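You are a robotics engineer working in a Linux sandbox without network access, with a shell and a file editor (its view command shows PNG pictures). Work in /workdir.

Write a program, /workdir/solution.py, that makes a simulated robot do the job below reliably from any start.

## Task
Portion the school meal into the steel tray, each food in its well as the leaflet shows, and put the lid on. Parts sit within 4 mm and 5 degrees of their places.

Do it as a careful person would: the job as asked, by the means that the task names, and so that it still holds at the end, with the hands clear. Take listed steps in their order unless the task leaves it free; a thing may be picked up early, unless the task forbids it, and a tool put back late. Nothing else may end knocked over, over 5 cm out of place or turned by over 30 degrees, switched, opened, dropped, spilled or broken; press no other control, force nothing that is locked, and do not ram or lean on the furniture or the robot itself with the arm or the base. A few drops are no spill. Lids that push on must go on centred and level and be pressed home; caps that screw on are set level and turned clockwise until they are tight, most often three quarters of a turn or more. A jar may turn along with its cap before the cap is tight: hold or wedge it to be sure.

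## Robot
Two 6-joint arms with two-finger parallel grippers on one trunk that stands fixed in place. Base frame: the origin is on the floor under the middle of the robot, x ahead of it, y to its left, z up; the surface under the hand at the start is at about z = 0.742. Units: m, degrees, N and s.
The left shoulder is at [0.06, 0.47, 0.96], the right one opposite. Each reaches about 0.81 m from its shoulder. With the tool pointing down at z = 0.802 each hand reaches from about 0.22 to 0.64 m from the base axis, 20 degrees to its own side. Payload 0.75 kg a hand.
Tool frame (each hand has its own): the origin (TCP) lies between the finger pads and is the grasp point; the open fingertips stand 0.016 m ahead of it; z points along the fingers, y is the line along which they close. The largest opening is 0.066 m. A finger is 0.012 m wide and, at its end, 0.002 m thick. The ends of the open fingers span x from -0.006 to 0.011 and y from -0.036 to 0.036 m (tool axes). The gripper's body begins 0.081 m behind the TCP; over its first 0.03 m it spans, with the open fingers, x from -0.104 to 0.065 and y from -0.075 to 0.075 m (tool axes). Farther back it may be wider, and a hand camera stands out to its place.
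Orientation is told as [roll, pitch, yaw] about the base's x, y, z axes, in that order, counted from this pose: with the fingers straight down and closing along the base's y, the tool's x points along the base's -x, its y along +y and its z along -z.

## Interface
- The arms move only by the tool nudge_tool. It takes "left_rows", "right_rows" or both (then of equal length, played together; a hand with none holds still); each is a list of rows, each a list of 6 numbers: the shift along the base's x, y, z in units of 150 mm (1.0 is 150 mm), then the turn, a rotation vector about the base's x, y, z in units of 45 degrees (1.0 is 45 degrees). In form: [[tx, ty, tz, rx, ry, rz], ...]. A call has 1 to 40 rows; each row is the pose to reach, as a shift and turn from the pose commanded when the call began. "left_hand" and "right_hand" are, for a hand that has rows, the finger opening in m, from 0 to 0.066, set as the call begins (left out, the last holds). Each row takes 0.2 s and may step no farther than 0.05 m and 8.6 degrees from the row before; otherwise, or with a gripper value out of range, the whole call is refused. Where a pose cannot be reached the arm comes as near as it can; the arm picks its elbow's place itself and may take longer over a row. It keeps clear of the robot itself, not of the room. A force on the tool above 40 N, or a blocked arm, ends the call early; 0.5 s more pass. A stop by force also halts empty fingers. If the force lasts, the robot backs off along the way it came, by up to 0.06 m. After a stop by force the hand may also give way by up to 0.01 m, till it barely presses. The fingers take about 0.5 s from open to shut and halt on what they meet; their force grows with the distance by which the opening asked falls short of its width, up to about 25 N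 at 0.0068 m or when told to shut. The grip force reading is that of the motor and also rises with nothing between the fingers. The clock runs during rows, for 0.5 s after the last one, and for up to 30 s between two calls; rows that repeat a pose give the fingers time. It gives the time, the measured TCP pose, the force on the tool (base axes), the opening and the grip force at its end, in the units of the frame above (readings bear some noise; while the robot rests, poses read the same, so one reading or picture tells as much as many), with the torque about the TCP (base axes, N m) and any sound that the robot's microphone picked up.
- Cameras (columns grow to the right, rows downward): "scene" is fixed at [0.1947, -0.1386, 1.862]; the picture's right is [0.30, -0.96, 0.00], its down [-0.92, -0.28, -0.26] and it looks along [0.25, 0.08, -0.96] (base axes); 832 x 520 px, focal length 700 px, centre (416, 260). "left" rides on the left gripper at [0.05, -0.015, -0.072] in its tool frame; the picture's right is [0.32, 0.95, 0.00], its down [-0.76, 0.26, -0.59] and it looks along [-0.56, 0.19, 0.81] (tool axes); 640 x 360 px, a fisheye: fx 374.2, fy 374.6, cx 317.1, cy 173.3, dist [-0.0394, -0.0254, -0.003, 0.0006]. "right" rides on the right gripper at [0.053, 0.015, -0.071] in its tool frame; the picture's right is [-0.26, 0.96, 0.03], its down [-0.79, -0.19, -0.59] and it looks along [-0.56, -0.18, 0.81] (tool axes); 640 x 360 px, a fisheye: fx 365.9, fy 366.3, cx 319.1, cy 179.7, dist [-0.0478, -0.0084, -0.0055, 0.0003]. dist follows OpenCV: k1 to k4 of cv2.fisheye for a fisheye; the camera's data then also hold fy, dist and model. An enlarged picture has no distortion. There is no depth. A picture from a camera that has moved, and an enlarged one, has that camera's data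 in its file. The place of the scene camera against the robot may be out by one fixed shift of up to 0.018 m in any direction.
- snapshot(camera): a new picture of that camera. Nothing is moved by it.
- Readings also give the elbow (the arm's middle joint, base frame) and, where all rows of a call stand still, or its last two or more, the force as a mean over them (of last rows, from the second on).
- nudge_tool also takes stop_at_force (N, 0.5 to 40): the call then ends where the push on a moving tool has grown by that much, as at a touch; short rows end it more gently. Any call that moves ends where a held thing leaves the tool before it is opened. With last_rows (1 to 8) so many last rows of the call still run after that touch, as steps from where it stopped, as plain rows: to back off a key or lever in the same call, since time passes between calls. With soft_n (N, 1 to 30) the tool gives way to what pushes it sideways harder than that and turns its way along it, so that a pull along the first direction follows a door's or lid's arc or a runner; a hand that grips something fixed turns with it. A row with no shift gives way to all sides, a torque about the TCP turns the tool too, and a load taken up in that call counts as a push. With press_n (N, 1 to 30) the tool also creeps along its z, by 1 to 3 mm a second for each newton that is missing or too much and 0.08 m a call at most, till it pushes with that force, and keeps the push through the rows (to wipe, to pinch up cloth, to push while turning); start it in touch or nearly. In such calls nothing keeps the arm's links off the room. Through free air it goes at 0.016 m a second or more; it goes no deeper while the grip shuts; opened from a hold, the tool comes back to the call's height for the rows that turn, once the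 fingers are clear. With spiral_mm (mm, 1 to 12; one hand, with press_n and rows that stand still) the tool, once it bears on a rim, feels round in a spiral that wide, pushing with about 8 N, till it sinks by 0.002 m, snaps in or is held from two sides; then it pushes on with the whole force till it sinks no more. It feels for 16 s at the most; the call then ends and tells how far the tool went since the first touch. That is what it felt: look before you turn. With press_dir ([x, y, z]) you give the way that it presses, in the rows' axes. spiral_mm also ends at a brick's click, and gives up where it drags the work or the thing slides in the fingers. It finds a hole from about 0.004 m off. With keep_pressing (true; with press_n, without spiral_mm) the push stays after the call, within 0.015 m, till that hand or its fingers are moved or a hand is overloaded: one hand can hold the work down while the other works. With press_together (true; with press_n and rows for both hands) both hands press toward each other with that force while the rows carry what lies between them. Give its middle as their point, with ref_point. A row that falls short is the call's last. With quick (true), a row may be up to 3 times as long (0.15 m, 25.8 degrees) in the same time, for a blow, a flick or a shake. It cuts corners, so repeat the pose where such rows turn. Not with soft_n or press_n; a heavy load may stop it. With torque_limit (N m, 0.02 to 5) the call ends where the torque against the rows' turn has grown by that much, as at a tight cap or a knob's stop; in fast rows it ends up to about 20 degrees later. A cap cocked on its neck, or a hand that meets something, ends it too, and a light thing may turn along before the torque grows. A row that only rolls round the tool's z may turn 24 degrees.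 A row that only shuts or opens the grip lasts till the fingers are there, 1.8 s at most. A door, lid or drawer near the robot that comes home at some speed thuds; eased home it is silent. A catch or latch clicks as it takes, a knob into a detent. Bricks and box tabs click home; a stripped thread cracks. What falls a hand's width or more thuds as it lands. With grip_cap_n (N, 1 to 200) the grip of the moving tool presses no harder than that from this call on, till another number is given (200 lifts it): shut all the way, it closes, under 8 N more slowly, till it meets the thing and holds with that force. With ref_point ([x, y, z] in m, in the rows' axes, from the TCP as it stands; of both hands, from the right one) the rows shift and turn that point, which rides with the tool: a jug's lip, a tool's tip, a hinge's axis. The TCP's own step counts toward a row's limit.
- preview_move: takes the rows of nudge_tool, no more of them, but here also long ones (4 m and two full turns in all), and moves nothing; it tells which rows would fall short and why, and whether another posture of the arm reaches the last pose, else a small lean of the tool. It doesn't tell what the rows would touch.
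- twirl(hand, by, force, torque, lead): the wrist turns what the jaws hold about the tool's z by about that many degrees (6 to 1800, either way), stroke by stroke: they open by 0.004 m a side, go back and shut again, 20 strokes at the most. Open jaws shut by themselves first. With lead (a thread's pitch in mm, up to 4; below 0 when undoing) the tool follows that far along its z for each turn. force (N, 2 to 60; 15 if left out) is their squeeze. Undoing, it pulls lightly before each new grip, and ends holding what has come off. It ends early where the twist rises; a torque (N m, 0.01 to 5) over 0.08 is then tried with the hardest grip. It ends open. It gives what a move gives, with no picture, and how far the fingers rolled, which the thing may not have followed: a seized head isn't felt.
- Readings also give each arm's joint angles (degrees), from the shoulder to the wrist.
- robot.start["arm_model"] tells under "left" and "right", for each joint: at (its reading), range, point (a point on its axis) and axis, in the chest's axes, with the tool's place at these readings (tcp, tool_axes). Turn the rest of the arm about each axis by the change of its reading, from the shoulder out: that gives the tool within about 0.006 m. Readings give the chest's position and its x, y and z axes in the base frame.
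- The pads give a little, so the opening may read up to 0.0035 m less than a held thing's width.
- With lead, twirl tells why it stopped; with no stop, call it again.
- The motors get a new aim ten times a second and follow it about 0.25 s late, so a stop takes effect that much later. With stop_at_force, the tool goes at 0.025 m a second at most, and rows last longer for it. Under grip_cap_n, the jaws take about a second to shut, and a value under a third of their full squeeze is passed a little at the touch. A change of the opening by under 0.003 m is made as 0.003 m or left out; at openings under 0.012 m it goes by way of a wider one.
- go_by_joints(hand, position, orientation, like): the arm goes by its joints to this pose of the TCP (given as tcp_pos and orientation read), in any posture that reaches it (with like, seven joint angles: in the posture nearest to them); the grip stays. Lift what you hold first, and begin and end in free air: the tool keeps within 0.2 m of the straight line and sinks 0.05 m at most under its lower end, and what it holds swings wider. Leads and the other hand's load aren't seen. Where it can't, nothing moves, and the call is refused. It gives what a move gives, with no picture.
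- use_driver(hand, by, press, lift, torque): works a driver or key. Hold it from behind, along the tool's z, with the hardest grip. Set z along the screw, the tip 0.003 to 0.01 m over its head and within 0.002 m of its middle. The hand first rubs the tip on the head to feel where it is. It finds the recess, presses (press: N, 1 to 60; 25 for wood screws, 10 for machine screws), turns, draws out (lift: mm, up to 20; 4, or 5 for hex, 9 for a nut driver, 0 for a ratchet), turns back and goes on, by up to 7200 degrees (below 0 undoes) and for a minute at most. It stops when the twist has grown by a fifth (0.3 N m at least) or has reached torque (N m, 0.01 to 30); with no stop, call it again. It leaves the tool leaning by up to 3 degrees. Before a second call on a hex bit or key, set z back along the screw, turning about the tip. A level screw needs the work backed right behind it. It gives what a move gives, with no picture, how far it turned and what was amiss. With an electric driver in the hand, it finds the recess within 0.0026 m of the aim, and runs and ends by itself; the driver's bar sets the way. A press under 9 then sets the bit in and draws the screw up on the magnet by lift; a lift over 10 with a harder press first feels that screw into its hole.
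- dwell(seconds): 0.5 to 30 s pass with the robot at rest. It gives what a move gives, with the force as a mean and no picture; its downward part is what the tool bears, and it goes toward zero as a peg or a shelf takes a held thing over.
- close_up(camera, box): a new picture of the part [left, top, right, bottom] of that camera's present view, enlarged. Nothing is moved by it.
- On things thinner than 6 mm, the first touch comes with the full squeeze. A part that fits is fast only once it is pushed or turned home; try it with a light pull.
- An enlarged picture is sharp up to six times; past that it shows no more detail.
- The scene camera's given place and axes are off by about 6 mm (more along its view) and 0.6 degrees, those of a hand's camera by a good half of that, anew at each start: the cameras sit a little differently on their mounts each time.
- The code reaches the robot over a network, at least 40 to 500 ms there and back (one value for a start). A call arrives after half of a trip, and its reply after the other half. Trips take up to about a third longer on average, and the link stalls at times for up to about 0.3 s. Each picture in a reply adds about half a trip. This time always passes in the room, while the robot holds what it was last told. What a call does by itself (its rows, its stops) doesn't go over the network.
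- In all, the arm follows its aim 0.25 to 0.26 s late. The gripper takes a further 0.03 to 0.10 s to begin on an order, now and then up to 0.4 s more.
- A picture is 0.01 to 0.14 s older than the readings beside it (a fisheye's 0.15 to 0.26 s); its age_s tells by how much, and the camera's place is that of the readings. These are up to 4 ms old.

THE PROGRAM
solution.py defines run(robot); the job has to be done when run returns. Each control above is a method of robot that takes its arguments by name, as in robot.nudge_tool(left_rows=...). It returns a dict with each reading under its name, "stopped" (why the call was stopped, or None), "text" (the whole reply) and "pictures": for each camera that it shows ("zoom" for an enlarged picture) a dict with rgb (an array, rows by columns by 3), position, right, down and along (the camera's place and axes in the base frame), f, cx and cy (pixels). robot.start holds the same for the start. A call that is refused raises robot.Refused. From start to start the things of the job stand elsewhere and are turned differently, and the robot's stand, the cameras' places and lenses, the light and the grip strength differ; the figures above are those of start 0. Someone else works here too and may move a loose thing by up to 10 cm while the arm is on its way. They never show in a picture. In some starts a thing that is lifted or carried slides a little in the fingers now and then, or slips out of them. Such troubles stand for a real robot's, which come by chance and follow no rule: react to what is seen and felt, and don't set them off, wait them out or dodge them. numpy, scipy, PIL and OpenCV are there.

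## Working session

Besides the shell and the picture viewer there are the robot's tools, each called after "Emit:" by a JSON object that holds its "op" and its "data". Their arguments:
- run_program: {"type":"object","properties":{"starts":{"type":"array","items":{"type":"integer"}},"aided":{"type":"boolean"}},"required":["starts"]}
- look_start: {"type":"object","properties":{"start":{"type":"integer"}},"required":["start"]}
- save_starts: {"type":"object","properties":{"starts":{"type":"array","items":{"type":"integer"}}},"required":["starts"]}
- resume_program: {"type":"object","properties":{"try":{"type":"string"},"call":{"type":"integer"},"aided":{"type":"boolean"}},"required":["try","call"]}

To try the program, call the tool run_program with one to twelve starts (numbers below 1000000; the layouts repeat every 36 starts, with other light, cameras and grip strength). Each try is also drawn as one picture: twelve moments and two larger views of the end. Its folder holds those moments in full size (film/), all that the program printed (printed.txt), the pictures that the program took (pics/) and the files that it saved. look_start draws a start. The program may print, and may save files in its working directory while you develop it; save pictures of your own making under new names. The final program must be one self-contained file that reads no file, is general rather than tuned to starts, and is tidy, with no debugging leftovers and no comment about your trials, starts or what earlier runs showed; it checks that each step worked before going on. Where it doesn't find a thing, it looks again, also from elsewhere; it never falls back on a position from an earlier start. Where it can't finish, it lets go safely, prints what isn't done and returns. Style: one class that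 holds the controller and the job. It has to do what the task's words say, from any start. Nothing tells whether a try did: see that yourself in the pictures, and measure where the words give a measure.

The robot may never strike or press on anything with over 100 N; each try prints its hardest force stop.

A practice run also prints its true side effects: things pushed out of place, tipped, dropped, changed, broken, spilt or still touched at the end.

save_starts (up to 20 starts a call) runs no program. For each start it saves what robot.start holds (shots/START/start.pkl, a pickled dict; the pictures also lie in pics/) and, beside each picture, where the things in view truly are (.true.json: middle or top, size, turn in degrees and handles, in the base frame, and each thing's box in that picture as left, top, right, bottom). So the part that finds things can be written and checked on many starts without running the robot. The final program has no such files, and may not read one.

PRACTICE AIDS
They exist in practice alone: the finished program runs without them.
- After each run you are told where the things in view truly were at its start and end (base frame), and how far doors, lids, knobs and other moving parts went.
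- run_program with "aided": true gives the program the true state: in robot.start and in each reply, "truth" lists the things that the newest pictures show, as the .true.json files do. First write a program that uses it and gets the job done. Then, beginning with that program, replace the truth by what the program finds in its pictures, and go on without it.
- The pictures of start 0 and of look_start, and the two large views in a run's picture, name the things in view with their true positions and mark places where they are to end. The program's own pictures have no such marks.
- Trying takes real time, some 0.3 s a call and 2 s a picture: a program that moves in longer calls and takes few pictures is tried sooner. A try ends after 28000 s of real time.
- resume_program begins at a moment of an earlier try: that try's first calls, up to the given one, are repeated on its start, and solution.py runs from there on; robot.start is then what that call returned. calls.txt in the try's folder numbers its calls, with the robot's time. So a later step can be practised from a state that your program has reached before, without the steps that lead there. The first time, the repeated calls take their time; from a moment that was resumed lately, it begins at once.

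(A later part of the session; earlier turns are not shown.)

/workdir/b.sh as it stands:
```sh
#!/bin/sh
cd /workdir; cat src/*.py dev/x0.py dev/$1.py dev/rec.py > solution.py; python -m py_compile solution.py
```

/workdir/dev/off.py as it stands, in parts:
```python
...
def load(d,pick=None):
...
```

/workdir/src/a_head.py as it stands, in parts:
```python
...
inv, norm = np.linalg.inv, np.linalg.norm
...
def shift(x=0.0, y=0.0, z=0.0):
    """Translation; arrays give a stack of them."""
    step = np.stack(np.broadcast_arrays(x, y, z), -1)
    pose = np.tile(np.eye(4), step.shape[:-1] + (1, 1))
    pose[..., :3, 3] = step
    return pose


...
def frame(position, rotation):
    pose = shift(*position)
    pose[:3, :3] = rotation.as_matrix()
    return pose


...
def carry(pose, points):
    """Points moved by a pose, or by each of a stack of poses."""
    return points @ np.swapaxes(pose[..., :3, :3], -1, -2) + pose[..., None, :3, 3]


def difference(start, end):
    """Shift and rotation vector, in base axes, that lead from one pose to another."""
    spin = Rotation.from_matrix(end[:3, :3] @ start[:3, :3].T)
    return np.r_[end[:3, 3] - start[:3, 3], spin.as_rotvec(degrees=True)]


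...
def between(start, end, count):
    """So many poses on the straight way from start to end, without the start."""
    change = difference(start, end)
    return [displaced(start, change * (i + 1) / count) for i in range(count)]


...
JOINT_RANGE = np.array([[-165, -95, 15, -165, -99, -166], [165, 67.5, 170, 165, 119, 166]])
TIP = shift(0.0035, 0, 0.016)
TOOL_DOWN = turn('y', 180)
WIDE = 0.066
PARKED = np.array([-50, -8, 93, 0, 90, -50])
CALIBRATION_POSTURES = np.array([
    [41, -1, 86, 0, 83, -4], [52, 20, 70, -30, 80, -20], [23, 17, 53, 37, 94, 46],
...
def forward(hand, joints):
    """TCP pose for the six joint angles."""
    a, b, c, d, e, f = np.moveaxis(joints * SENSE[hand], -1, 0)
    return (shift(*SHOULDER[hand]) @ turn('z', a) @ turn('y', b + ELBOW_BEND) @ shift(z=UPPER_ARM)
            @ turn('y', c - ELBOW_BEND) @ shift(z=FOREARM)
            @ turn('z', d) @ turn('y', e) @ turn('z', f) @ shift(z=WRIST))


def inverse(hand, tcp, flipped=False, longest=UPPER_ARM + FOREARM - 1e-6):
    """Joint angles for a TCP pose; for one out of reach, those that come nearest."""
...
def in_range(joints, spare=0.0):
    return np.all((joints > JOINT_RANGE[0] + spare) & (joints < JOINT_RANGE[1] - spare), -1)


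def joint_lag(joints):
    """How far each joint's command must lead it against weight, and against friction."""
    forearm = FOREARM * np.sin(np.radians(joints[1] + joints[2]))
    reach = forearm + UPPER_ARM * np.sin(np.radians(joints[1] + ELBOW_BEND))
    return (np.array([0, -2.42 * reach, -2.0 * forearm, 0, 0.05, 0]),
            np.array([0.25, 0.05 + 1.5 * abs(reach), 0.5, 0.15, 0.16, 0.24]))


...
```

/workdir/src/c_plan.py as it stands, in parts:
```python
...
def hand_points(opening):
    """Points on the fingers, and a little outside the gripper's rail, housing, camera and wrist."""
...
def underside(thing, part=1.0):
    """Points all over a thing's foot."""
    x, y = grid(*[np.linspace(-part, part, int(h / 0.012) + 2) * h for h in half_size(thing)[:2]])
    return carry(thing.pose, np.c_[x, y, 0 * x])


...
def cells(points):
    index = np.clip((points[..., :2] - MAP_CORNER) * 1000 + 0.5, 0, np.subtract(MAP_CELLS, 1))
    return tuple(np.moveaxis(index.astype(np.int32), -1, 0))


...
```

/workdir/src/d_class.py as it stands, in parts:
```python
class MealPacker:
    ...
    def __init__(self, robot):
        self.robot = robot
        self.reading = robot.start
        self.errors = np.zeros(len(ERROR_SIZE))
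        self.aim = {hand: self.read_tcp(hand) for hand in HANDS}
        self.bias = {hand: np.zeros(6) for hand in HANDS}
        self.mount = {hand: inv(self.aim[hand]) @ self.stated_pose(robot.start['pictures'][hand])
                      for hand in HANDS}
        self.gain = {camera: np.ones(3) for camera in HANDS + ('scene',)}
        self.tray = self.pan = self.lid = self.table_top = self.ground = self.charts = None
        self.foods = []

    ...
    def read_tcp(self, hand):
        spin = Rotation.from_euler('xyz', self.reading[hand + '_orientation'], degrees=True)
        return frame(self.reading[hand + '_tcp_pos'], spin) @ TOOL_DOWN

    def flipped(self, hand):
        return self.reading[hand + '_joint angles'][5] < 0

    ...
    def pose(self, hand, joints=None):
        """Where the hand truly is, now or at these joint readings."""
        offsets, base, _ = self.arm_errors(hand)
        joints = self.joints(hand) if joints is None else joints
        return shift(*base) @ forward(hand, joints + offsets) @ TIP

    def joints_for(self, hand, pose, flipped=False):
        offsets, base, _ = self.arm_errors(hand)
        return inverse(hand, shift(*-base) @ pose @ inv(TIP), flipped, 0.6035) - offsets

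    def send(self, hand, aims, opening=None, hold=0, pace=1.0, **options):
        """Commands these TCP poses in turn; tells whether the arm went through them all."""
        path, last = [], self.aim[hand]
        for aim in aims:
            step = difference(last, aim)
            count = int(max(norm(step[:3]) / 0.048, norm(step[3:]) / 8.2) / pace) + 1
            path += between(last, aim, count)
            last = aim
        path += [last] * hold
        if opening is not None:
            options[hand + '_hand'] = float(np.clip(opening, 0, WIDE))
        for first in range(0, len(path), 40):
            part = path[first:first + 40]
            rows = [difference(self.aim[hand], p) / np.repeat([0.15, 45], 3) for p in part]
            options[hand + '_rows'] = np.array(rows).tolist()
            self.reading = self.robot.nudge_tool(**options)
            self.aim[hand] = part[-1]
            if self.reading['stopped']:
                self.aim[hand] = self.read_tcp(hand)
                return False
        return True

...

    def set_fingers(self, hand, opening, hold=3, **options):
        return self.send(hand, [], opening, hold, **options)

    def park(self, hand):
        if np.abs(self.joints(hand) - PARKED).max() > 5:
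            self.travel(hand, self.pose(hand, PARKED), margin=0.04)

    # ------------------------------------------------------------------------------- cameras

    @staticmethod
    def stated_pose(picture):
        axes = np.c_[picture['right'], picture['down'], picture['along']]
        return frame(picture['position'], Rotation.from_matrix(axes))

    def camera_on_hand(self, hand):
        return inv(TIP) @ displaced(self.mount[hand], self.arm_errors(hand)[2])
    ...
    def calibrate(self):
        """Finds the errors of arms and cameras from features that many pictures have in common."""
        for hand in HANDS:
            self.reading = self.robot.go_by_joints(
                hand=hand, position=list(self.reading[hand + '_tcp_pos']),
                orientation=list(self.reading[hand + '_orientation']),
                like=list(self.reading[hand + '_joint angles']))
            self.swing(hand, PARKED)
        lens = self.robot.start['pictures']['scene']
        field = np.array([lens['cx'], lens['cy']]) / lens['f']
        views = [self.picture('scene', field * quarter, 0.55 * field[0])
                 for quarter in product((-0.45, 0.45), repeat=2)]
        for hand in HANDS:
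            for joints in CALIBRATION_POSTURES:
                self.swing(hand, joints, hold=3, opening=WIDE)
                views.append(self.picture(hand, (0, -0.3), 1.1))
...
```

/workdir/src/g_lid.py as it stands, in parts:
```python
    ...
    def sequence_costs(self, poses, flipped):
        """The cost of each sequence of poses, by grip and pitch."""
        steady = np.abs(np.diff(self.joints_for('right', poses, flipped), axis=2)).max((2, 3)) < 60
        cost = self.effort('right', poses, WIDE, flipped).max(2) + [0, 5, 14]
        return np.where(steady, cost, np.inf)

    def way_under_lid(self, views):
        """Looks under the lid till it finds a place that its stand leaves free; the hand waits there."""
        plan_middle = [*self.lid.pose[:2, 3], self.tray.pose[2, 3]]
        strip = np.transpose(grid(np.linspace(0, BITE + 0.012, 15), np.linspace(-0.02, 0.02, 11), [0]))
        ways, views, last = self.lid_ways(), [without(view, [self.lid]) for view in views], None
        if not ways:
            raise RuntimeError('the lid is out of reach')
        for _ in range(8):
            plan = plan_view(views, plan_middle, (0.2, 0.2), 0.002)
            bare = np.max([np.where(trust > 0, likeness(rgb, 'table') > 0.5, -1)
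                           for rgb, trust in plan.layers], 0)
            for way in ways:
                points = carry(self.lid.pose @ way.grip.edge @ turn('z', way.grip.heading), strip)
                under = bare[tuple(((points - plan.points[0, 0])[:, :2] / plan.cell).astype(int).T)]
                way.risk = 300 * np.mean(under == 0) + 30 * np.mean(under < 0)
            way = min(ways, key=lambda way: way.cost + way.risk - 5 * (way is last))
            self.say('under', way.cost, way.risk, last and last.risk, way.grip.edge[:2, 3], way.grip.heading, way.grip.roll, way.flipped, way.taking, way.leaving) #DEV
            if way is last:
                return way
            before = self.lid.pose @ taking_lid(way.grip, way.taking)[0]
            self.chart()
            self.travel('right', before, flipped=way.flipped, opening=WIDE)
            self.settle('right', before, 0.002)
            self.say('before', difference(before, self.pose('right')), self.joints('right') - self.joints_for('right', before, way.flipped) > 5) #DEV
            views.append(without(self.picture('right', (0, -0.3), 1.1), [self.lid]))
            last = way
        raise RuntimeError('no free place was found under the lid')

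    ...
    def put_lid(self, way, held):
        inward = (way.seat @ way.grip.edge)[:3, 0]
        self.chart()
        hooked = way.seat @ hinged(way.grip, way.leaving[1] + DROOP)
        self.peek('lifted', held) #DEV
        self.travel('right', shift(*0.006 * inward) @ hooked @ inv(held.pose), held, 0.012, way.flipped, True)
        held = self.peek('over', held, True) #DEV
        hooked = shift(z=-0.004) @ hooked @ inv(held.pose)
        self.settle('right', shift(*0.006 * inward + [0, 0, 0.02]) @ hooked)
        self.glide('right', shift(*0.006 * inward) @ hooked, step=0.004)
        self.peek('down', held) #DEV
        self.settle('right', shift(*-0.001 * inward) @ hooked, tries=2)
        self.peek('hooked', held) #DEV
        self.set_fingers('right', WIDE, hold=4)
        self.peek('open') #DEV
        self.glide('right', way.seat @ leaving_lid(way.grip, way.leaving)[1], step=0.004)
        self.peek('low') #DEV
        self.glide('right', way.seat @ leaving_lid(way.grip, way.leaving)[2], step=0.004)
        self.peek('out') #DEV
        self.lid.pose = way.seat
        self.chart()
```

```bash
cd /workdir && cat dev/x0.py dev/x2.py dev/x4.py dev/rec.py dev/off.py dev/t10.py dev/t11.py tile.py
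```

```text
class Base(MealPacker):
    NAMES={'tray':'school meal tray','lid':'school meal tray lid','pan':'serving pan','rice':'rice round','corn':'corn cob piece','tempeh':'tempeh block','melon':'watermelon piece','drumstick':'fried drumstick'}
    YAW0={'tray':90,'lid':90,'pan':90,'melon':90}
    extra=[];G=np.eye(4)
    def say(s,*a):
        f=lambda x:(np.round(x*[1e3,1e3,1e3,1,1,1],1).tolist() if x.shape==(6,) else x.round(4).tolist()) if isinstance(x,np.ndarray) else round(float(x),4) if isinstance(x,(float,np.floating)) else x
        print(len(s.robot.log)-1,*map(f,a))
    def true(s,t):
        for e in s.robot.log[::-1]:
            if e[0] in('close_up','snapshot','start'):
                c=[x for x in e[2].get('truth',[]) if x['name']==s.NAMES[t.kind]]
                return min(c,key=lambda x:norm(x['centre']-middle_of(t))) if c else None
    def tpose(s,t):
        x=s.true(t)
        return None if x is None else level(*x['centre'],x['yaw']+s.YAW0.get(t.kind,0))@shift(z=-half_size(t)[2]/2)
    def note(s,guess,seen,view):
        s.extra.append((len(s.robot.log)-1,dict(vars(guess)),dict(vars(seen))))
        p=s.tpose(guess);e='-'
        if p is not None:e=difference(guess.pose,s.G@p);e[5]=wrap(e[5],PERIOD[guess.kind])*(PERIOD[guess.kind]>15);e[3:5]=s.true(guess)['tilt'],0
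        s.say('  see',guess.kind,'m%.2f s%.2f'%(seen.match,seen.seen),difference(guess.pose,seen.pose),'true',e)

class Dev(MealPacker):
    NAMES={'tray':'school meal tray','lid':'school meal tray lid','pan':'serving pan','rice':'rice round','corn':'corn cob piece','tempeh':'tempeh block','melon':'watermelon piece','drumstick':'fried drumstick'}
    YAW0={'tray':90,'lid':90,'pan':90,'melon':90}
    extra=[];G=np.eye(4)
    def say(s,*a):
        f=lambda x:(np.round(x*[1e3,1e3,1e3,1,1,1],1).tolist() if x.shape==(6,) else x.round(4).tolist()) if isinstance(x,np.ndarray) else round(float(x),4) if isinstance(x,(float,np.floating)) else x
        print(len(s.robot.log)-1,*map(f,a))
    def true(s,t):
        for e in s.robot.log[::-1]:
            if e[0] in('close_up','snapshot','start'):
                c=[x for x in e[2].get('truth',[]) if x['name']==s.NAMES[t.kind]]
                return min(c,key=lambda x:norm(x['centre']-middle_of(t))) if c else None
    def tpose(s,t):
        x=s.true(t)
        return None if x is None else level(*x['centre'],x['yaw']+s.YAW0.get(t.kind,0))@shift(z=-half_size(t)[2]/2)
    def note(s,guess,seen,view):
        s.extra.append((len(s.robot.log)-1,dict(vars(guess)),dict(vars(seen))))
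        p=s.tpose(guess);e='-'
        if p is not None:e=difference(guess.pose,s.G@p);e[5]=wrap(e[5],PERIOD[guess.kind])*(PERIOD[guess.kind]>15);e[3:5]=s.true(guess)['tilt'],0
        s.say('  see',guess.kind,'m%.2f s%.2f'%(seen.match,seen.seen),difference(guess.pose,seen.pose),'true',e)
    def run(s):
        s.find_vessels(s.calibrate());s.survey()
        s.look('scene',middle_of(s.tray),.2);s.G=s.tray.pose@inv(s.tpose(s.tray));s.say('gauge',difference(s.tpose(s.tray),s.tray.pose),len(s.foods))
        left=list(s.foods)
        for c,(kind,*_) in enumerate(MENU):
            for k in range(2):
                way=min((s.plan_move(f,s.place_of(c)) for f in left if f.kind==kind),key=lambda w:w.cost)
                s.say('==',kind,way.hand,way.direct,way.cost,'lean %.0f'%np.degrees(np.arccos(-way.grip[2,2])),'t',s.reading['time_s'])
                if not np.isfinite(way.cost):break
                s.put(way,s.pick(way))
                if way.direct:
                    left=[f for f in left if f is not way.food]
                    v=s.overlook(way.hand,middle_of(s.tray),.2,.3);t=fit(s.tray,[v],(.003,.003,0,0,0,1,0),.006,[s.lid]);s.note(s.tray,t,v)
                    f=thing_at(kind,way.goal,way.food.scale);s.note(f,fit(f,[v],(.003,.003,0,0,0,3,0),.006),v)
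                    break
        for h in HANDS:s.park(h)
        s.look('scene',middle_of(s.tray),.2);s.inspect('right',s.tray)

class Dev(Base):
    def peek(s,tag,held=None,use=False):
        s.look('scene',middle_of(s.tray),.24)
        if use:
            s.picture('right',(0,-.3),1.1)
        l=s.true(s.lid);t=s.true(s.tray)
        if l is None:return held
        T=s.G@s.tpose(s.lid);rel=difference(np.eye(4),inv(s.tray.pose)@T);rel[5]=wrap(rel[5],180);rel[3]=l['tilt']
        o=[]
        if held:
            P=s.pose('right')@held.pose;mid=shift(z=.0075);e=difference(P@mid,T@mid);e[3:]=np.degrees(np.arccos(P[2,2])),l['tilt'],wrap(yaw_of(T)-yaw_of(P),180)
            if use:held=thing_at('lid',inv(s.pose('right'))@displaced(P,e*[1,1,1,0,0,1]),held.scale)
            e[:3]=(P@s.way.grip.edge)[:3,:3].T@e[:3];o=['held',e]
        s.say(tag,rel,'tray',t and difference(s.tray.pose,s.G@s.tpose(s.tray)),*o,s.reading['right_contact_force'],s.reading.get('sound',''))
        return held
    def run(s):
        s.find_vessels(s.calibrate());s.look('scene',middle_of(s.tray),.2);s.G=s.tray.pose@inv(s.tpose(s.tray))
        for _ in range(3):
            p=s.plan_tray();s.say(s.plan_log)
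            if p is not None:s.slide(s.tray,p)
            if p is not None or _==0:s.refind('right',s.tray);s.G=s.tray.pose@inv(s.tpose(s.tray))
            if p is None:break
        s.lid.scale=s.tray.scale
        s.way=s.way_under_lid(s.refind('right',s.lid))
        s.put_lid(s.way,s.take_lid(s.way))
        s.inspect('right',s.lid);s.park('right');s.peek('end')

import pickle as _pk, traceback as _tb
class Rec:
    def __init__(s,robot):
        s._r=robot;s.start=robot.start;s.Refused=robot.Refused;s.log=[('start',{},s._pack(robot.start))];s.last=robot.start;s.truth=robot.start.get('truth',[])
    def _pack(s,r):
        r=dict(r);r['pictures']={k:dict(c,rgb=cv2.imencode('.png',np.asarray(c['rgb']))[1]) for k,c in r.get('pictures',{}).items()};return r
    def __getattr__(s,n):
        def f(**kw):
            try:r=getattr(s._r,n)(**kw)
            except s.Refused as e:
                s.log.append((n,kw,str(e)));print('REFUSED',len(s.log)-1,n,e);raise
            s.log.append((n,kw,s._pack(r)));s.last=r
            if r.get('stopped'):print('STOP',len(s.log)-1,r['stopped'])
            return r
        return f
def run(robot):
    rec=Rec(robot);m=Dev(rec)
    try:m.run()
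    except Exception:print(_tb.format_exc())
    finally:_pk.dump(dict(log=rec.log,errors=m.errors,extra=getattr(m,'extra',None)),open('log.pkl','wb'))
def thing(r,name,k=0):
    t=[x for x in r['truth'] if x['name']==name]
    return t[k] if len(t)>k else None
"""offline helpers: load(run dir) -> (packer with calibration, views, log)"""
import sys,glob,pickle,time,os
os.chdir('/workdir')
exec(compile(''.join(open(f).read() for f in sorted(glob.glob('src/*.py'))),'/workdir/v/all.py','exec'))
open('v/all.py','w').write(''.join(open(f).read() for f in sorted(glob.glob('src/*.py'))))
np.set_printoptions(precision=2,suppress=True,linewidth=170)
def unpack(r):return dict(r,pictures={k:dict(c,rgb=cv2.imdecode(c['rgb'],1)) for k,c in r['pictures'].items()})
class Fake:
    Refused=KeyError
    def close_up(s,**kw):return s.next
def load(d,pick=None):
    D=pickle.load(open(d+'/log.pkl','rb'));L=D['log'];f=Fake();f.start=unpack(L[0][2]);m=MealPacker(f);m.errors=D['errors'];V=[];m.extra=D.get('extra')
    for i,(n,kw,r) in enumerate(L):
        if isinstance(r,str):continue
        if 'left_tcp_pos' in r:m.reading=r
        if n=='close_up' and (pick is None or pick(i,len(V))):
            f.next=unpack(r);v=m.picture(kw['camera'],(0,0.1),1);v.call=i;v.truth=r.get('truth');V.append(v)
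    m.balance_colours(V[:24])
    return m,[m.develop(v) for v in V],L
def truths(L,name):
    for n,kw,r in L:
        t=[x for x in (r.get('truth',[]) if not isinstance(r,str) else []) if x['name']==name]
        if t:return t
def show(ims,cols,H=None,f='v/a.png'):
    out=[]
    for i in ims:
        i=np.clip(i,0,255).astype(np.uint8);i=cv2.cvtColor(i,cv2.COLOR_GRAY2BGR if i.ndim==2 else cv2.COLOR_RGB2BGR)
        out.append(cv2.resize(i,(i.shape[1]*H//i.shape[0],H),interpolation=cv2.INTER_AREA) if H else i)
    rows=[np.hstack(out[i:i+cols]) for i in range(0,len(out),cols)];W=max(r.shape[1] for r in rows)
    cv2.imwrite(f,np.vstack([np.pad(r,((0,0),(0,W-r.shape[1]),(0,0))) for r in rows]))
def dots(im,uv,col=(255,0,255),r=1):
    for p in np.clip(np.reshape(uv,(-1,2)),-99,9999):cv2.circle(im,(int(round(p[0]*8)),int(round(p[1]*8))),int(r*8),col,-1,cv2.LINE_AA,3)
    return im
if os.path.exists('v/a.png'):os.remove('v/a.png')

NAMES={'tray':'school meal tray','lid':'school meal tray lid','pan':'serving pan','rice':'rice round','corn':'corn cob piece','tempeh':'tempeh block','melon':'watermelon piece','drumstick':'fried drumstick'}
YAW0={'tray':90,'lid':90,'pan':90,'melon':90}
def true_pose(kind,t):return level(*t['centre'][:2],t['foot_top_z'][0],t['yaw']+YAW0.get(kind,0))
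def draw(v,things,im=None,col=(255,0,255)):
    im=np.ascontiguousarray(np.clip(v.rgb,0,255).astype(np.uint8)) if im is None else im
    for t in things:dots(im,project(v,carry(t.pose,outline(v,t,0.004)[0]*t.scale)),col,.7)
    return im
def crop(v,p,r,n=300,things=()):
    z=p-v.pose[:3,3];d=norm(z);z=z/d;x=np.cross(v.pose[:3,1],z);x/=norm(x);y=np.cross(z,x)
    X,Y=np.meshgrid(np.linspace(-r,r,n),np.linspace(-r,r,n));im=v.rgb.clip(0,255).astype(np.uint8)
    im=np.ascontiguousarray(sample(im,project(v,p+X[...,None]*x+Y[...,None]*y)))
    P=np.eye(4);P[:3]=np.c_[x,y,z,v.pose[:3,3]];w=SimpleNamespace(pose=P,centre=np.full(2,n/2-.5),focal=d*n/2/r)
    for t,c in zip(things,[(255,0,255),(0,255,255),(255,255,0)]*5):draw(w,[t],im,c)
    return im
def loadx(d):
    m,V,L=load(d);C={v.call:v for v in V}
    return m,C,L,[(c,SimpleNamespace(**a),SimpleNamespace(**b)) for c,a,b in m.extra]
from off import *
for d in sorted(glob.glob('runs/016*')):
    m,V,L=load(d);m.lid,m.tray,m.pan=[SimpleNamespace(**t) for t in pickle.load(open(d+'/big.pkl','rb'))]
    m.table_top,m.ground=map_table(V[:24],m.pan.pose[2,3],[m.tray,m.pan,m.lid])
    m.foods=find_foods([k for k,*_ in MENU],m.tray.scale,[V[25],V[28],V[29]],m.pan.pose[:3,3]+[0,0,PAN_FLOOR],(.19,.19),[np.eye(4)]);left=list(m.foods);o=[];t0=time.time()
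    for c,(kind,*_) in enumerate(MENU):
        way=min((m.plan_move(f,m.place_of(c)) for f in left if f.kind==kind),key=lambda w:w.cost)
        o.append('%s %s%.0f'%(kind[:2],way.hand[0] if way.direct else '>',way.cost));way.food.pose=m.place_of(c);left=[f for f in left if f is not way.food]
    print(d[-2:],int(d[-2:])%36,o,round(time.time()-t0,1))
from off import *
T=[]
def world(d):
    f=d+'/world.pkl'
    if not os.path.exists(f):
        m,V,L=load(d,lambda i,n:n<32);m.find_vessels(V[:24])
        m.foods=find_foods([k for k,*_ in MENU],m.tray.scale,steep_views(V,m.pan,4),m.pan.pose[:3,3]+[0,0,PAN_FLOOR],(.19,.19),[np.eye(4)])
        pickle.dump({k:v for k,v in vars(m).items() if k not in('robot','charts','skyline','extra')},open(f,'wb'))
    m=MealPacker.__new__(MealPacker);vars(m).update(pickle.load(open(f,'rb')));m.chart();return m
def pic(m,ghost=(),hands=()):
    m.chart();im=np.clip((m.charts[1]-m.ground.min())*3+60*m.table_top+20,0,255).astype(np.uint8);im=cv2.cvtColor(im,cv2.COLOR_GRAY2RGB)
    for t in ghost:cv2.polylines(im,[cv2.convexHull(np.c_[cells(body(t))[::-1]])],True,(255,255,0),4)
    for h,c in zip(hands,[(255,0,0),(0,255,255)]*9):dots(im,np.c_[cells(carry(h,hand_points(WIDE)))[::-1]],c,6)
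    return cv2.resize(im[1150:200:-1,1700:100:-1],None,fx=.25,fy=.25,interpolation=cv2.INTER_AREA)
if __name__=='__main__':
  for d in sys.argv[1:] or sorted(glob.glob('runs/016*')):
    m=world(d);t0=time.time();p=m.plan_tray();g=[thing_at('tray',m.tray.pose,m.tray.scale)]
    if p is not None:m.tray.pose=p[-1]
    W=m.lid_ways();w=W and W[0];n=int(d.split('start')[1])
    print(n%36,m.plan_log,(difference(g[0].pose,m.tray.pose)*[1e3,1e3,1,1,1,1])[[0,1,5]].round(),len(W),w and (int(w.grip.heading),int(w.grip.roll),w.flipped,int(w.taking[0]),int(w.leaving[0])),round(time.time()-t0,1))
    T.append(pic(m,g,[m.lid.pose@taking_lid(w.grip,w.taking)[1],w.seat@leaving_lid(w.grip,w.leaving)[1]] if W else []));cv2.putText(T[-1],str(n%36),(4,20),0,.7,(255,128,0),2)
  show(T,4)
import sys,cv2,numpy as np
# tile.py cols height files...
cols,H=int(sys.argv[1]),int(sys.argv[2]);fs=sys.argv[3:];rot='-r' in fs;fs=[f for f in fs if f!='-r']
ims=[]
for f in fs:
    i=cv2.imread(f)
    if rot and i.shape[1]!=832:i=i[::-1,::-1]
    i=cv2.resize(i,(i.shape[1]*H//i.shape[0],H),interpolation=cv2.INTER_AREA)
    cv2.putText(i,f.split('/')[-1][:-4],(4,14),0,.5,(0,255,255),1);ims.append(i)
rows=[np.hstack(ims[i:i+cols]) for i in range(0,len(ims),cols)]
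W=max(r.shape[1] for r in rows)
cv2.imwrite('v/a.png',np.vstack([np.pad(r,((0,0),(0,W-r.shape[1]),(0,0))) for r in rows]))
```

```bash
cd /workdir/dev && cat > t12.py <<'E'
from off import *
d=sys.argv[1];a,b=map(int,sys.argv[2:4])
L=pickle.load(open(d+'/log.pkl','rb'))['log']
for i in range(a,min(b,len(L))):
    n,kw,r=L[i]
    if isinstance(r,str):print(i,n,'REF',r);continue
    h='left' if 'left_rows' in kw or kw.get('hand')=='left' else 'right'
    if n=='close_up':print(i,n,kw);continue
    print(i,n,h,len(kw.get(h+'_rows',[])),np.array(r[h+'_joint angles'])[[0,1,3,4,5,6]],np.array(r[h+'_tcp_pos']),r['time_s'],r['stopped'], r['text'][:300].split('\n')[0] if len(sys.argv)>4 else '')
E
python t12.py runs/020_start3 76 92 t; python - <<'E'
import pickle
L=pickle.load(open('/workdir/runs/020_start3/log.pkl','rb'))['log']
for i in (80,81,82):print(i,L[i][2]['text'][:1500],'\n')
E
```

```text
76 nudge_tool right 7 [ 33.7  34.6 127.7  96.9 -71.7  70.1] [ 0.42 -0.46  0.82] 237.3 None time_s: 237.3
77 nudge_tool right 4 [ 33.7  37.1 126.5  96.5 -71.8  72. ] [ 0.42 -0.45  0.81] 238.9 None time_s: 238.9
78 close_up {'camera': 'right', 'box': [21, 90, 615, 114]}
79 nudge_tool right 40 [ -8.7   3.1 136.9 175.2 -31.7 -80.8] [ 0.35 -0.52  0.83] 247.3 None time_s: 247.3
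80 nudge_tool right 33 [ -8.7   2.9 137.9 175.6 -30.2 -81.8] [ 0.35 -0.52  0.83] 248.5 None time_s: 248.5
81 nudge_tool right 30 [ -0.8  16.6 117.5 175.4 -67.7 -61.7] [ 0.34 -0.49  0.84] 250.3 None time_s: 250.3
82 nudge_tool right 40 [ -0.2  18.6 115.2 175.4 -71.5 -59.9] [ 0.34 -0.49  0.84] 251.3 None time_s: 251.3
83 nudge_tool right 3 [ -0.2  18.  116.5 174.7 -68.4 -60.6] [ 0.35 -0.49  0.83] 252.9 None time_s: 252.9
84 nudge_tool right 40 [  0.2  20.9 112.6 175.4 -75.7 -58.2] [ 0.34 -0.48  0.84] 254.1 None time_s: 254.1
85 nudge_tool right 4 [  0.3  18.6 116.  174.1 -68.9 -59.8] [ 0.35 -0.49  0.83] 255.7 None time_s: 255.7
86 nudge_tool right 40 [  0.5  22.8 110.7 175.2 -78.4 -57.1] [ 0.34 -0.48  0.84] 256.9 None time_s: 256.9
87 nudge_tool right 4 [  0.4  20.1 114.3 174.2 -71.4 -59.2] [ 0.35 -0.49  0.83] 258.5 None time_s: 258.5
88 nudge_tool right 40 [  0.5  24.9 108.6 175.5 -81.6 -55.9] [ 0.34 -0.48  0.84] 259.7 None time_s: 259.7
89 nudge_tool right 4 [  0.6  22.1 112.2 174.  -74.9 -57.3] [ 0.35 -0.49  0.83] 261.3 None time_s: 261.3
90 close_up {'camera': 'right', 'box': [21, 90, 615, 114]}
91 nudge_tool right 40 [  0.7  26.3 107.2 175.2 -83.8 -54.8] [ 0.34 -0.48  0.84] 263.0 None time_s: 263.0
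80 time_s: 248.5
left_tcp_pos: [0.2753, 0.7244, 1.0968]
left_orientation: [4.4, -3.6, -0.1]
left_contact_force: [0.7, 0.8, 1.6]
left_wrist_torque: [-0.07, 0.01, 0.0]
left_finger_gap: 0.0659
left_grip_force: 0.1
left_joint angles: [-49.7, -8.4, 0.0, 92.6, -0.1, 90.1, -49.7]
left_elbow: [0.0701, 0.4808, 1.2651]
right_tcp_pos: [0.351, -0.5226, 0.827]
right_orientation: [9.2, -1.5, -103.5]
right_contact_force: [4.6, -0.5, -1.7]
right_wrist_torque: [0.06, 0.0, -0.08]
right_finger_gap: 0.0659
right_grip_force: 0.0
right_joint angles: [-8.7, 2.9, 0.0, 137.9, 175.6, -30.2, -81.8]
right_elbow: [0.1339, -0.4809, 1.2569]
right hand out of reach, approached as far as the arm can: row 2 (row 2: joint 4 at its end (1 is at the shoulder); short by 0.002 m and 4.0 degrees)
right joints allow a turn about the tool's z of: [250.0, -90.0]
chest position: [-0.0, -0.0002, 0.9598]
chest axes: [[1.0, 0.0, 0.0], [0.0, 1.0, 0.0], [0.0, 0.0, 1.0]] 

81 time_s: 250.3
left_tcp_pos: [0.2752, 0.7244, 1.0968]
left_orientation: [4.4, -3.6, -0.1]
left_contact_force: [0.9, 0.5, 1.7]
left_wrist_torque: [-0.04, 0.07, 0.0]
left_finger_gap: 0.0659
left_grip_force: 0.1
left_joint angles: [-49.7, -8.4, 0.0, 92.6, -0.1, 90.1, -49.7]
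left_elbow: [0.0699, 0.4821, 1.265]
right_tcp_pos: [0.3444, -0.4889, 0.8369]
right_orientation: [-17.9, -13.2, -114.5]
right_contact_force: [-4.4, -1.3, 1.1]
right_wrist_torque: [0.04, -0.07, 0.07]
right_finger_gap: 0.0659
right_grip_force: 0.1
right_joint angles: [-0.8, 16.6, 0.0, 117.5, 175.4, -67.7, -61.7]
right_elbow: [0.203, -0.4719, 1.2311]
right hand out of reach, approached as far as the arm can: row 5 (row 5: joint 4 at its end (1 is at the shoulder); short by 0.006 m and 4.0 degrees)
right joints allow a turn about the tool's z of: [230.0, -110.0]
chest position: [-0.0, -0.0002, 0.9598]
chest axes: [[1.0, 0.0, 0.0], [0.0, 1.0, 0.0], [0.0, 0.0, 1.0]] 

82 time_s: 251.3
left_tcp_pos: [0.2753, 0.7244, 1.0968]
left_orientation: [4.4, -3.6, -0.1]
left_contact_force: [1.4, 0.4, 2.7]
left_wrist_torque: [-0.11, -0.01, -0.01]
left_finger_gap: 0.0659
left_grip_force: 0.0
left_joint angles: [-49.7, -8.4, 0.0, 92.6, -0.1, 90.1, -49.7]
left_elbow: [0.0701, 0.4811, 1.2651]
right_tcp_pos: [0.3434, -0.4863, 0.8376]
right_orientation: [-20.7, -15.4, -115.0]
right_contact_force: [-4.4, -0.5, 0.9]
right_wrist_torque: [0.06, -0.06, 0.03]
right_finger_gap: 0.0659
right_grip_force: 0.2
right_joint angles: [-0.2, 18.6, 0.0, 115.2, 175.4, -71.5, -59.9]
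right_elbow: [0.2119, -0.47, 1.225]
right hand out of reach, approached as far as the arm can: row 1 (row 1: joint 4 at its end (1 is at the shoulder); short by 0.006 m and 4.0 degrees)
right joints allow a turn about the tool's z of: [230.0, -110.0]
chest position: [-0.0, -0.0002, 0.9598]
chest axes: [[1.0, 0.0, 0.0], [0.0, 1.0, 0.0], [0.0, 0.0, 1.0]] 
```

```bash
cd /workdir/dev && python - <<'E'
import pickle,glob,re,collections
L=pickle.load(open('/workdir/runs/020_start3/log.pkl','rb'))['log']
print({k:(v if len(str(v))<200 else '...') for k,v in L[80][2].items()})
print([k for k in L[0][2]])
C=collections.Counter()
for f in glob.glob('/workdir/runs/*/log.pkl'):
    try:L=pickle.load(open(f,'rb'))['log']
    except Exception as e:continue
    for n,kw,r in L:
        if isinstance(r,str):C['REF '+re.sub(r'-?[\d.]+','#',r)[:200]]+=1;continue
        for l in r['text'].split('\n'):
            if not l.startswith(('left_','right_','chest','time')):C[n+' '+re.sub(r'-?[\d.]+','#',l)[:220]]+=1
for k,v in C.most_common(60):print(v,k)
E
```

```text
{'stopped': None, 'text': '...', 'time_s': 248.5, 'left_tcp_pos': [0.2753, 0.7244, 1.0968], 'left_orientation': [4.4, -3.6, -0.1], 'left_contact_force': [0.7, 0.8, 1.6], 'left_wrist_torque': [-0.07, 0.01, 0.0], 'left_finger_gap': 0.0659, 'left_grip_force': 0.1, 'left_joint angles': [-49.7, -8.4, 0.0, 92.6, -0.1, 90.1, -49.7], 'left_elbow': [0.0701, 0.4808, 1.2651], 'right_tcp_pos': [0.351, -0.5226, 0.827], 'right_orientation': [9.2, -1.5, -103.5], 'right_contact_force': [4.6, -0.5, -1.7], 'right_wrist_torque': [0.06, 0.0, -0.08], 'right_finger_gap': 0.0659, 'right_grip_force': 0.0, 'right_joint angles': [-8.7, 2.9, 0.0, 137.9, 175.6, -30.2, -81.8], 'right_elbow': [0.1339, -0.4809, 1.2569], 'right hand out of reach, approached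 as far as the arm can': 'row 2 (row 2: joint 4 at its end (1 is at the shoulder); short by 0.002 m and 4.0 degrees)', "right joints allow a turn about the tool's z of": [250.0, -90.0], 'chest position': [-0.0, -0.0002, 0.9598], 'chest axes': [[1.0, 0.0, 0.0], [0.0, 1.0, 0.0], [0.0, 0.0, 1.0]], 'truth': '...', 'pictures': {}}
['stopped', 'text', 'time_s', 'left_tcp_pos', 'left_orientation', 'left_contact_force', 'left_wrist_torque', 'left_finger_gap', 'left_grip_force', 'left_joint angles', 'left_elbow', 'right_tcp_pos', 'right_orientation', 'right_contact_force', 'right_wrist_torque', 'right_finger_gap', 'right_grip_force', 'right_joint angles', 'right_elbow', 'chest position', 'chest axes', 'truth', 'pictures', 'arm_model']
753 close_up # times; it has an f, cx and cy of its own
659 nudge_tool right joints allow a turn about the tool's z of: [#, #]
435 nudge_tool left joints allow a turn about the tool's z of: [#, #]
46 nudge_tool right hand out of reach, approached as far as the arm can: row # (row #: joint # at its end (# is at the shoulder); short by # m and # degrees)
33 preview_move every row is in reach
23 nudge_tool stops so far: #, the hardest at # N
18 preview_move right hand would fall short: row # (row #: the arm would meet the robot's body; short by # m and # degrees; no clear posture reaches the last pose from here; it does with the tool turned by [#, #, #] degrees about the ba
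14 snapshot taken
14 preview_move right hand would fall short: row #, # (row #: joint # at its end (# is at the shoulder); short by # m and # degrees; no clear posture reaches the last pose from here)
7 preview_move right hand would fall short: row #, # (row #: joint # at its end (# is at the shoulder); short by # m and # degrees; another posture of the arm reaches the last pose)
7 nudge_tool right hand out of reach, approached as far as the arm can: row # (row #: the arm would meet the robot's body; short by # m and # degrees)
6 preview_move right hand would fall short: row # (row #: joint # at its end (# is at the shoulder); short by # m and # degrees; another posture of the arm reaches the last pose)
3 preview_move right hand would fall short: row #, # (row #: joint # at its end (# is at the shoulder); short by # m and # degrees; no clear posture reaches the last pose from here; it does with the tool turned by [#, #, #] degrees abo
3 preview_move right hand would fall short: row # (row #: the arm would meet the robot's body; short by # m and # degrees; no clear posture reaches the last pose from here)
2 nudge_tool stopped in row # (right hand): the force on the tool passed its limit at # N (the readings are from after the stop); the commanded pose is now the measured one
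2 nudge_tool right hand out of reach, approached as far as the arm can: row # (row #: the arm can't take that pose from this posture; short by # m and # degrees)
1 nudge_tool right hand out of reach, approached as far as the arm can: row # (row #: joint #, # at its end (# is at the shoulder); short by # m and # degrees)
1 nudge_tool the right wrist leant on something, up to # N
```

```bash
cd /workdir && python - <<'E'
import re
p='src/d_class.py';s=open(p).read()
a=s.index("    def send(self");b=s.index("    # ------------------------------------------------------------------------------- cameras")
new='''    def jump(self, hand, joints):
        """Goes to a posture by the joints, after which the commanded pose is known exactly."""
        tcp = forward(hand, joints)
        angles = Rotation.from_matrix((tcp @ TOOL_DOWN)[:3, :3]).as_euler('xyz', degrees=True)
        self.reading = self.robot.go_by_joints(
            hand=hand, position=tcp[:3, 3].tolist(), orientation=angles.tolist(),
            like=np.insert(joints, 2, 0).tolist())
        self.aim[hand] = tcp

    def send(self, hand, aims, opening=None, hold=0, **options):
        """Commands these TCP poses in turn and holds the last for so many rows."""
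        path, last = [], self.aim[hand]
        for aim in aims:
            step = difference(last, aim)
            path += between(last, aim, int(max(norm(step[:3]) / 0.048, norm(step[3:]) / 8.2)) + 1)
            last = aim
        path += [last] * hold
        if opening is not None:
            options[hand + '_hand'] = float(np.clip(opening, 0, WIDE))
        for first in range(0, len(path), 40):
            part = path[first:first + 40]
            rows = [difference(self.aim[hand], p) / np.repeat([0.15, 45], 3) for p in part]
            options[hand + '_rows'] = np.array(rows).tolist()
            self.reading = self.robot.nudge_tool(**options)
            self.aim[hand] = part[-1]
            if self.reading['stopped'] or 'out of reach' in self.reading['text']:
                self.aim[hand] = self.read_tcp(hand)
                raise RuntimeError(self.reading['stopped'] or f'the {hand} arm fell short')

    def swing(self, hand, joints, **options):
        """Moves through free air, all joints turning evenly."""
        start = inverse(hand, self.aim[hand], self.flipped(hand))
        end = joints + joint_lag(joints)[0] + self.bias[hand]
        poses = forward(hand, np.linspace(start, end, 21))
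        steps = np.array([difference(a, b) for a, b in zip(poses, poses[1:])])
        longest = max(norm(steps[:, :3], axis=1).max() / 0.046, norm(steps[:, 3:], axis=1).max() / 8)
        self.send(hand, forward(hand, np.linspace(start, end, int(20 * longest) + 2)[1:]), **options)

    def track(self, hand, goals, step):
        """Joint angles along straight lines through the goals; None if the arm can't follow them."""
        poses = [self.pose(hand)]
        for goal in goals:
            change = difference(poses[-1], goal)
            count = int(max(norm(change[:3]), norm(change[3:]) / 300) / step) + 1
            poses += between(poses[-1], goal, count)
        path = self.joints_for(hand, np.array(poses), self.flipped(hand))
        steady = np.abs(np.diff(path, axis=0)).max() < 40
        return path if steady and in_range(path, -JOINT_RESERVE).all() else None

    def glide(self, hand, *goals, step=0.012, hold=1, **options):
        """Moves in straight lines through the goals, leading each joint by its lag."""
        path = self.track(hand, goals, step)
        if path is None:
            raise RuntimeError(f'the {hand} arm has no way to its goal')
        sag, friction = joint_lag(path[0])
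        lead = inverse(hand, self.aim[hand], self.flipped(hand)) - path[0] - sag - self.bias[hand]
        side, aims = np.clip(lead / friction, -1, 1), []
        for before, joints in zip(path, path[1:]):
            side = np.clip(side + (joints - before) / 0.06, -1, 1)
            sag, friction = joint_lag(joints)
            aims.append(joints + sag + self.bias[hand] + side * friction)
        self.send(hand, forward(hand, np.array(aims)), hold=hold, **options)

    def settle(self, hand, goal, within=0.001, tries=5, **options):
        """Glides to a pose in free air and corrects till the readings agree with it."""
        for _ in range(tries):
            self.glide(hand, goal, hold=2, **options)
            error = difference(self.pose(hand), goal)
            error = max(norm(error[:3]), norm(error[3:]) / 600)
            if error > 0.02:
                raise RuntimeError(f'the {hand} hand did not arrive')
            miss = self.joints_for(hand, goal, self.flipped(hand)) - self.joints(hand)
            self.bias[hand] = np.clip(self.bias[hand] + 0.35 * np.clip(miss, -1, 1), -2, 2)
            if error < within:
                break

    def arch(self, hand, end, load=None, margin=0.018, straight=False):
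        """Poses that lead over everything on the map to a posture, or to just above it."""
        start = self.joints(hand)
        count = int(np.abs(end - start) @ [0.3, 0.2, 0.2, 0.1, 0.1, 0.13]) + 2
        if straight:
            poses = np.array([self.pose(hand)] + between(self.pose(hand), self.pose(hand, end), count))
        else:
            poses = self.pose(hand, np.linspace(start, end, count))
        points = carry(poses, np.vstack([hand_points(WIDE)] + ([underside(load)] if load else [])))
        below = self.skyline[cells(points)] / 1000
        heights = poses[:, 2, 3] + np.maximum(below + margin - points[..., 2], 0).max(1)
        poses[:, 2, 3] = np.minimum(np.maximum.accumulate(heights),
                                    np.maximum.accumulate(heights[::-1])[::-1])
        return poses

    def travel(self, hand, goal, load=None, margin=0.018, flipped=False, **options):
        """Goes over everything on the map to a pose, or to the lowest clear place above it.

        load is the held thing, with its pose in the hand's frame. Where the wrist can't turn on
        the way, it is turned high above the table."""
        end = self.joints_for(hand, goal, flipped)
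        poses = self.arch(hand, end, load, margin)
        if flipped != self.flipped(hand) or self.track(hand, poses, 0.035) is None:
            self.glide(hand, *self.arch(hand, np.r_[ALOFT[:3], self.joints(hand)[3:]], load), step=0.035)
            if flipped != self.flipped(hand):
                side = np.array([1, 1, 1, 1, -1, 1])
                self.swing(hand, ALOFT if flipped else ALOFT * side)
                self.jump(hand, ALOFT * side if flipped else ALOFT)
            self.swing(hand, np.r_[ALOFT[:3], end[3:]], hold=1)
            poses = self.arch(hand, end, load, margin)
        self.glide(hand, *poses, step=0.035, hold=3, **options)

    def set_fingers(self, hand, opening, hold=3, **options):
        self.send(hand, [], opening, hold, **options)

    def park(self, hand):
        if np.abs(self.joints(hand) - PARKED).max() > 5:
            self.travel(hand, self.pose(hand, PARKED), margin=0.04)

'''
s=s[:a]+new+s[b:]
s=s.replace('''            self.reading = self.robot.go_by_joints(
                hand=hand, position=list(self.reading[hand + '_tcp_pos']),
                orientation=list(self.reading[hand + '_orientation']),
                like=list(self.reading[hand + '_joint angles']))
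''','''            self.jump(hand, self.joints(hand))
''')
s=s.replace("self.tray = self.pan = self.lid = self.table_top = self.ground = self.charts = None","self.tray = self.pan = self.lid = None\n        self.table_top = self.ground = self.charts = self.skyline = None")
open(p,'w').write(s)
p='src/a_head.py';s=open(p).read()
s=s.replace("TIP = shift","JOINT_RESERVE = np.array([9, 2.4, 7, 9, 5.5, 8.5])\nTIP = shift")
s=s.replace("CALIBRATION_POSTURES =","ALOFT = np.array([0, -8, 93, 0, 25, 0])\nCALIBRATION_POSTURES =")
open(p,'w').write(s)
p='src/g_lid.py';s=open(p).read()
s=s.replace("""        self.travel('right', shift(*0.006 * inward) @ hooked @ inv(held.pose), held, 0.012, way.flipped, True)
""","""        end = self.joints_for('right', shift(*0.006 * inward) @ hooked @ inv(held.pose), way.flipped)
        self.glide('right', *self.arch('right', end, held, 0.012, True), step=0.02, hold=3)
""")
s=s.replace("""        steady = np.abs(np.diff(self.joints_for('right', poses, flipped), axis=2)).max((2, 3)) < 60
""","""        joints = self.joints_for('right', np.concatenate([poses, shift(z=0.05) @ poses], 2), flipped)
        steady = ((np.abs(np.diff(joints, axis=2)).max((2, 3)) < 60) & in_range(joints).all(2)
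                  & (np.abs(joints[..., 4]).min(2) > 14))
""")
s=s.replace(", self.joints('right') - self.joints_for('right', before, way.flipped) > 5) #DEV",") #DEV")
open(p,'w').write(s)
E
./b.sh x4; cd dev; python t11.py
```

```text
7 [94, 182, 0, 45, array([11., 26.]), 67] [-45.  60. -10.] 58 (15, 0, False, 18, 18) 4.0
11 [-1, 839, 0, -1, array([11., 14.]), 11] [0. 0. 0.] 34 (-15, 180, True, 18, 30) 1.2
15 [703, 648, 0, 56, array([ 8., 11.]), 69] [-105.    0.   40.] 76 (0, 180, True, 18, 30) 1.3
16 [124, 220, 0, 56, array([15., 23.]), 77] [-90.  45. -20.] 41 (-15, 180, True, 18, 30) 1.6
17 [83, 92, 19, 47, array([ 8., 11.]), 59] [-30.  45. -80.] 72 (0, 0, False, 18, 30) 8.1
22 [83, 205, 3, 40, array([24., 32.]), 69] [-45.  75. -20.] 68 (-30, 0, True, 30, 18) 8.4
25 [86, 4, 0, 36, array([18., 28.]), 62] [-30.  30.  20.] 14 (0, 0, False, 18, 42) 1.5
26 [88, 1467, 0, 25, array([13., 24.]), 46] [-45.   0.   0.] 46 (15, 0, False, 18, 30) 9.2
29 [393, 390, 0, 46, array([ 7., 11.]), 54] [-90.  45.   0.] 106 (-15, 180, True, 18, 18) 1.3
32 [83, 113, 0, 32, array([16., 19.]), 52] [ 15.  30. -20.] 70 (0, 0, False, 18, 42) 5.4
2 [641, 884, 1, 65, array([5., 7.]), 76] [-90. -60.  90.] 60 (-15, 0, False, 18, 18) 2.0
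14 [1346, 112, 0, 100, array([4., 8.]), 132] [-135.  -15.   60.] 61 (0, 180, True, 18, 18) 1.9
```

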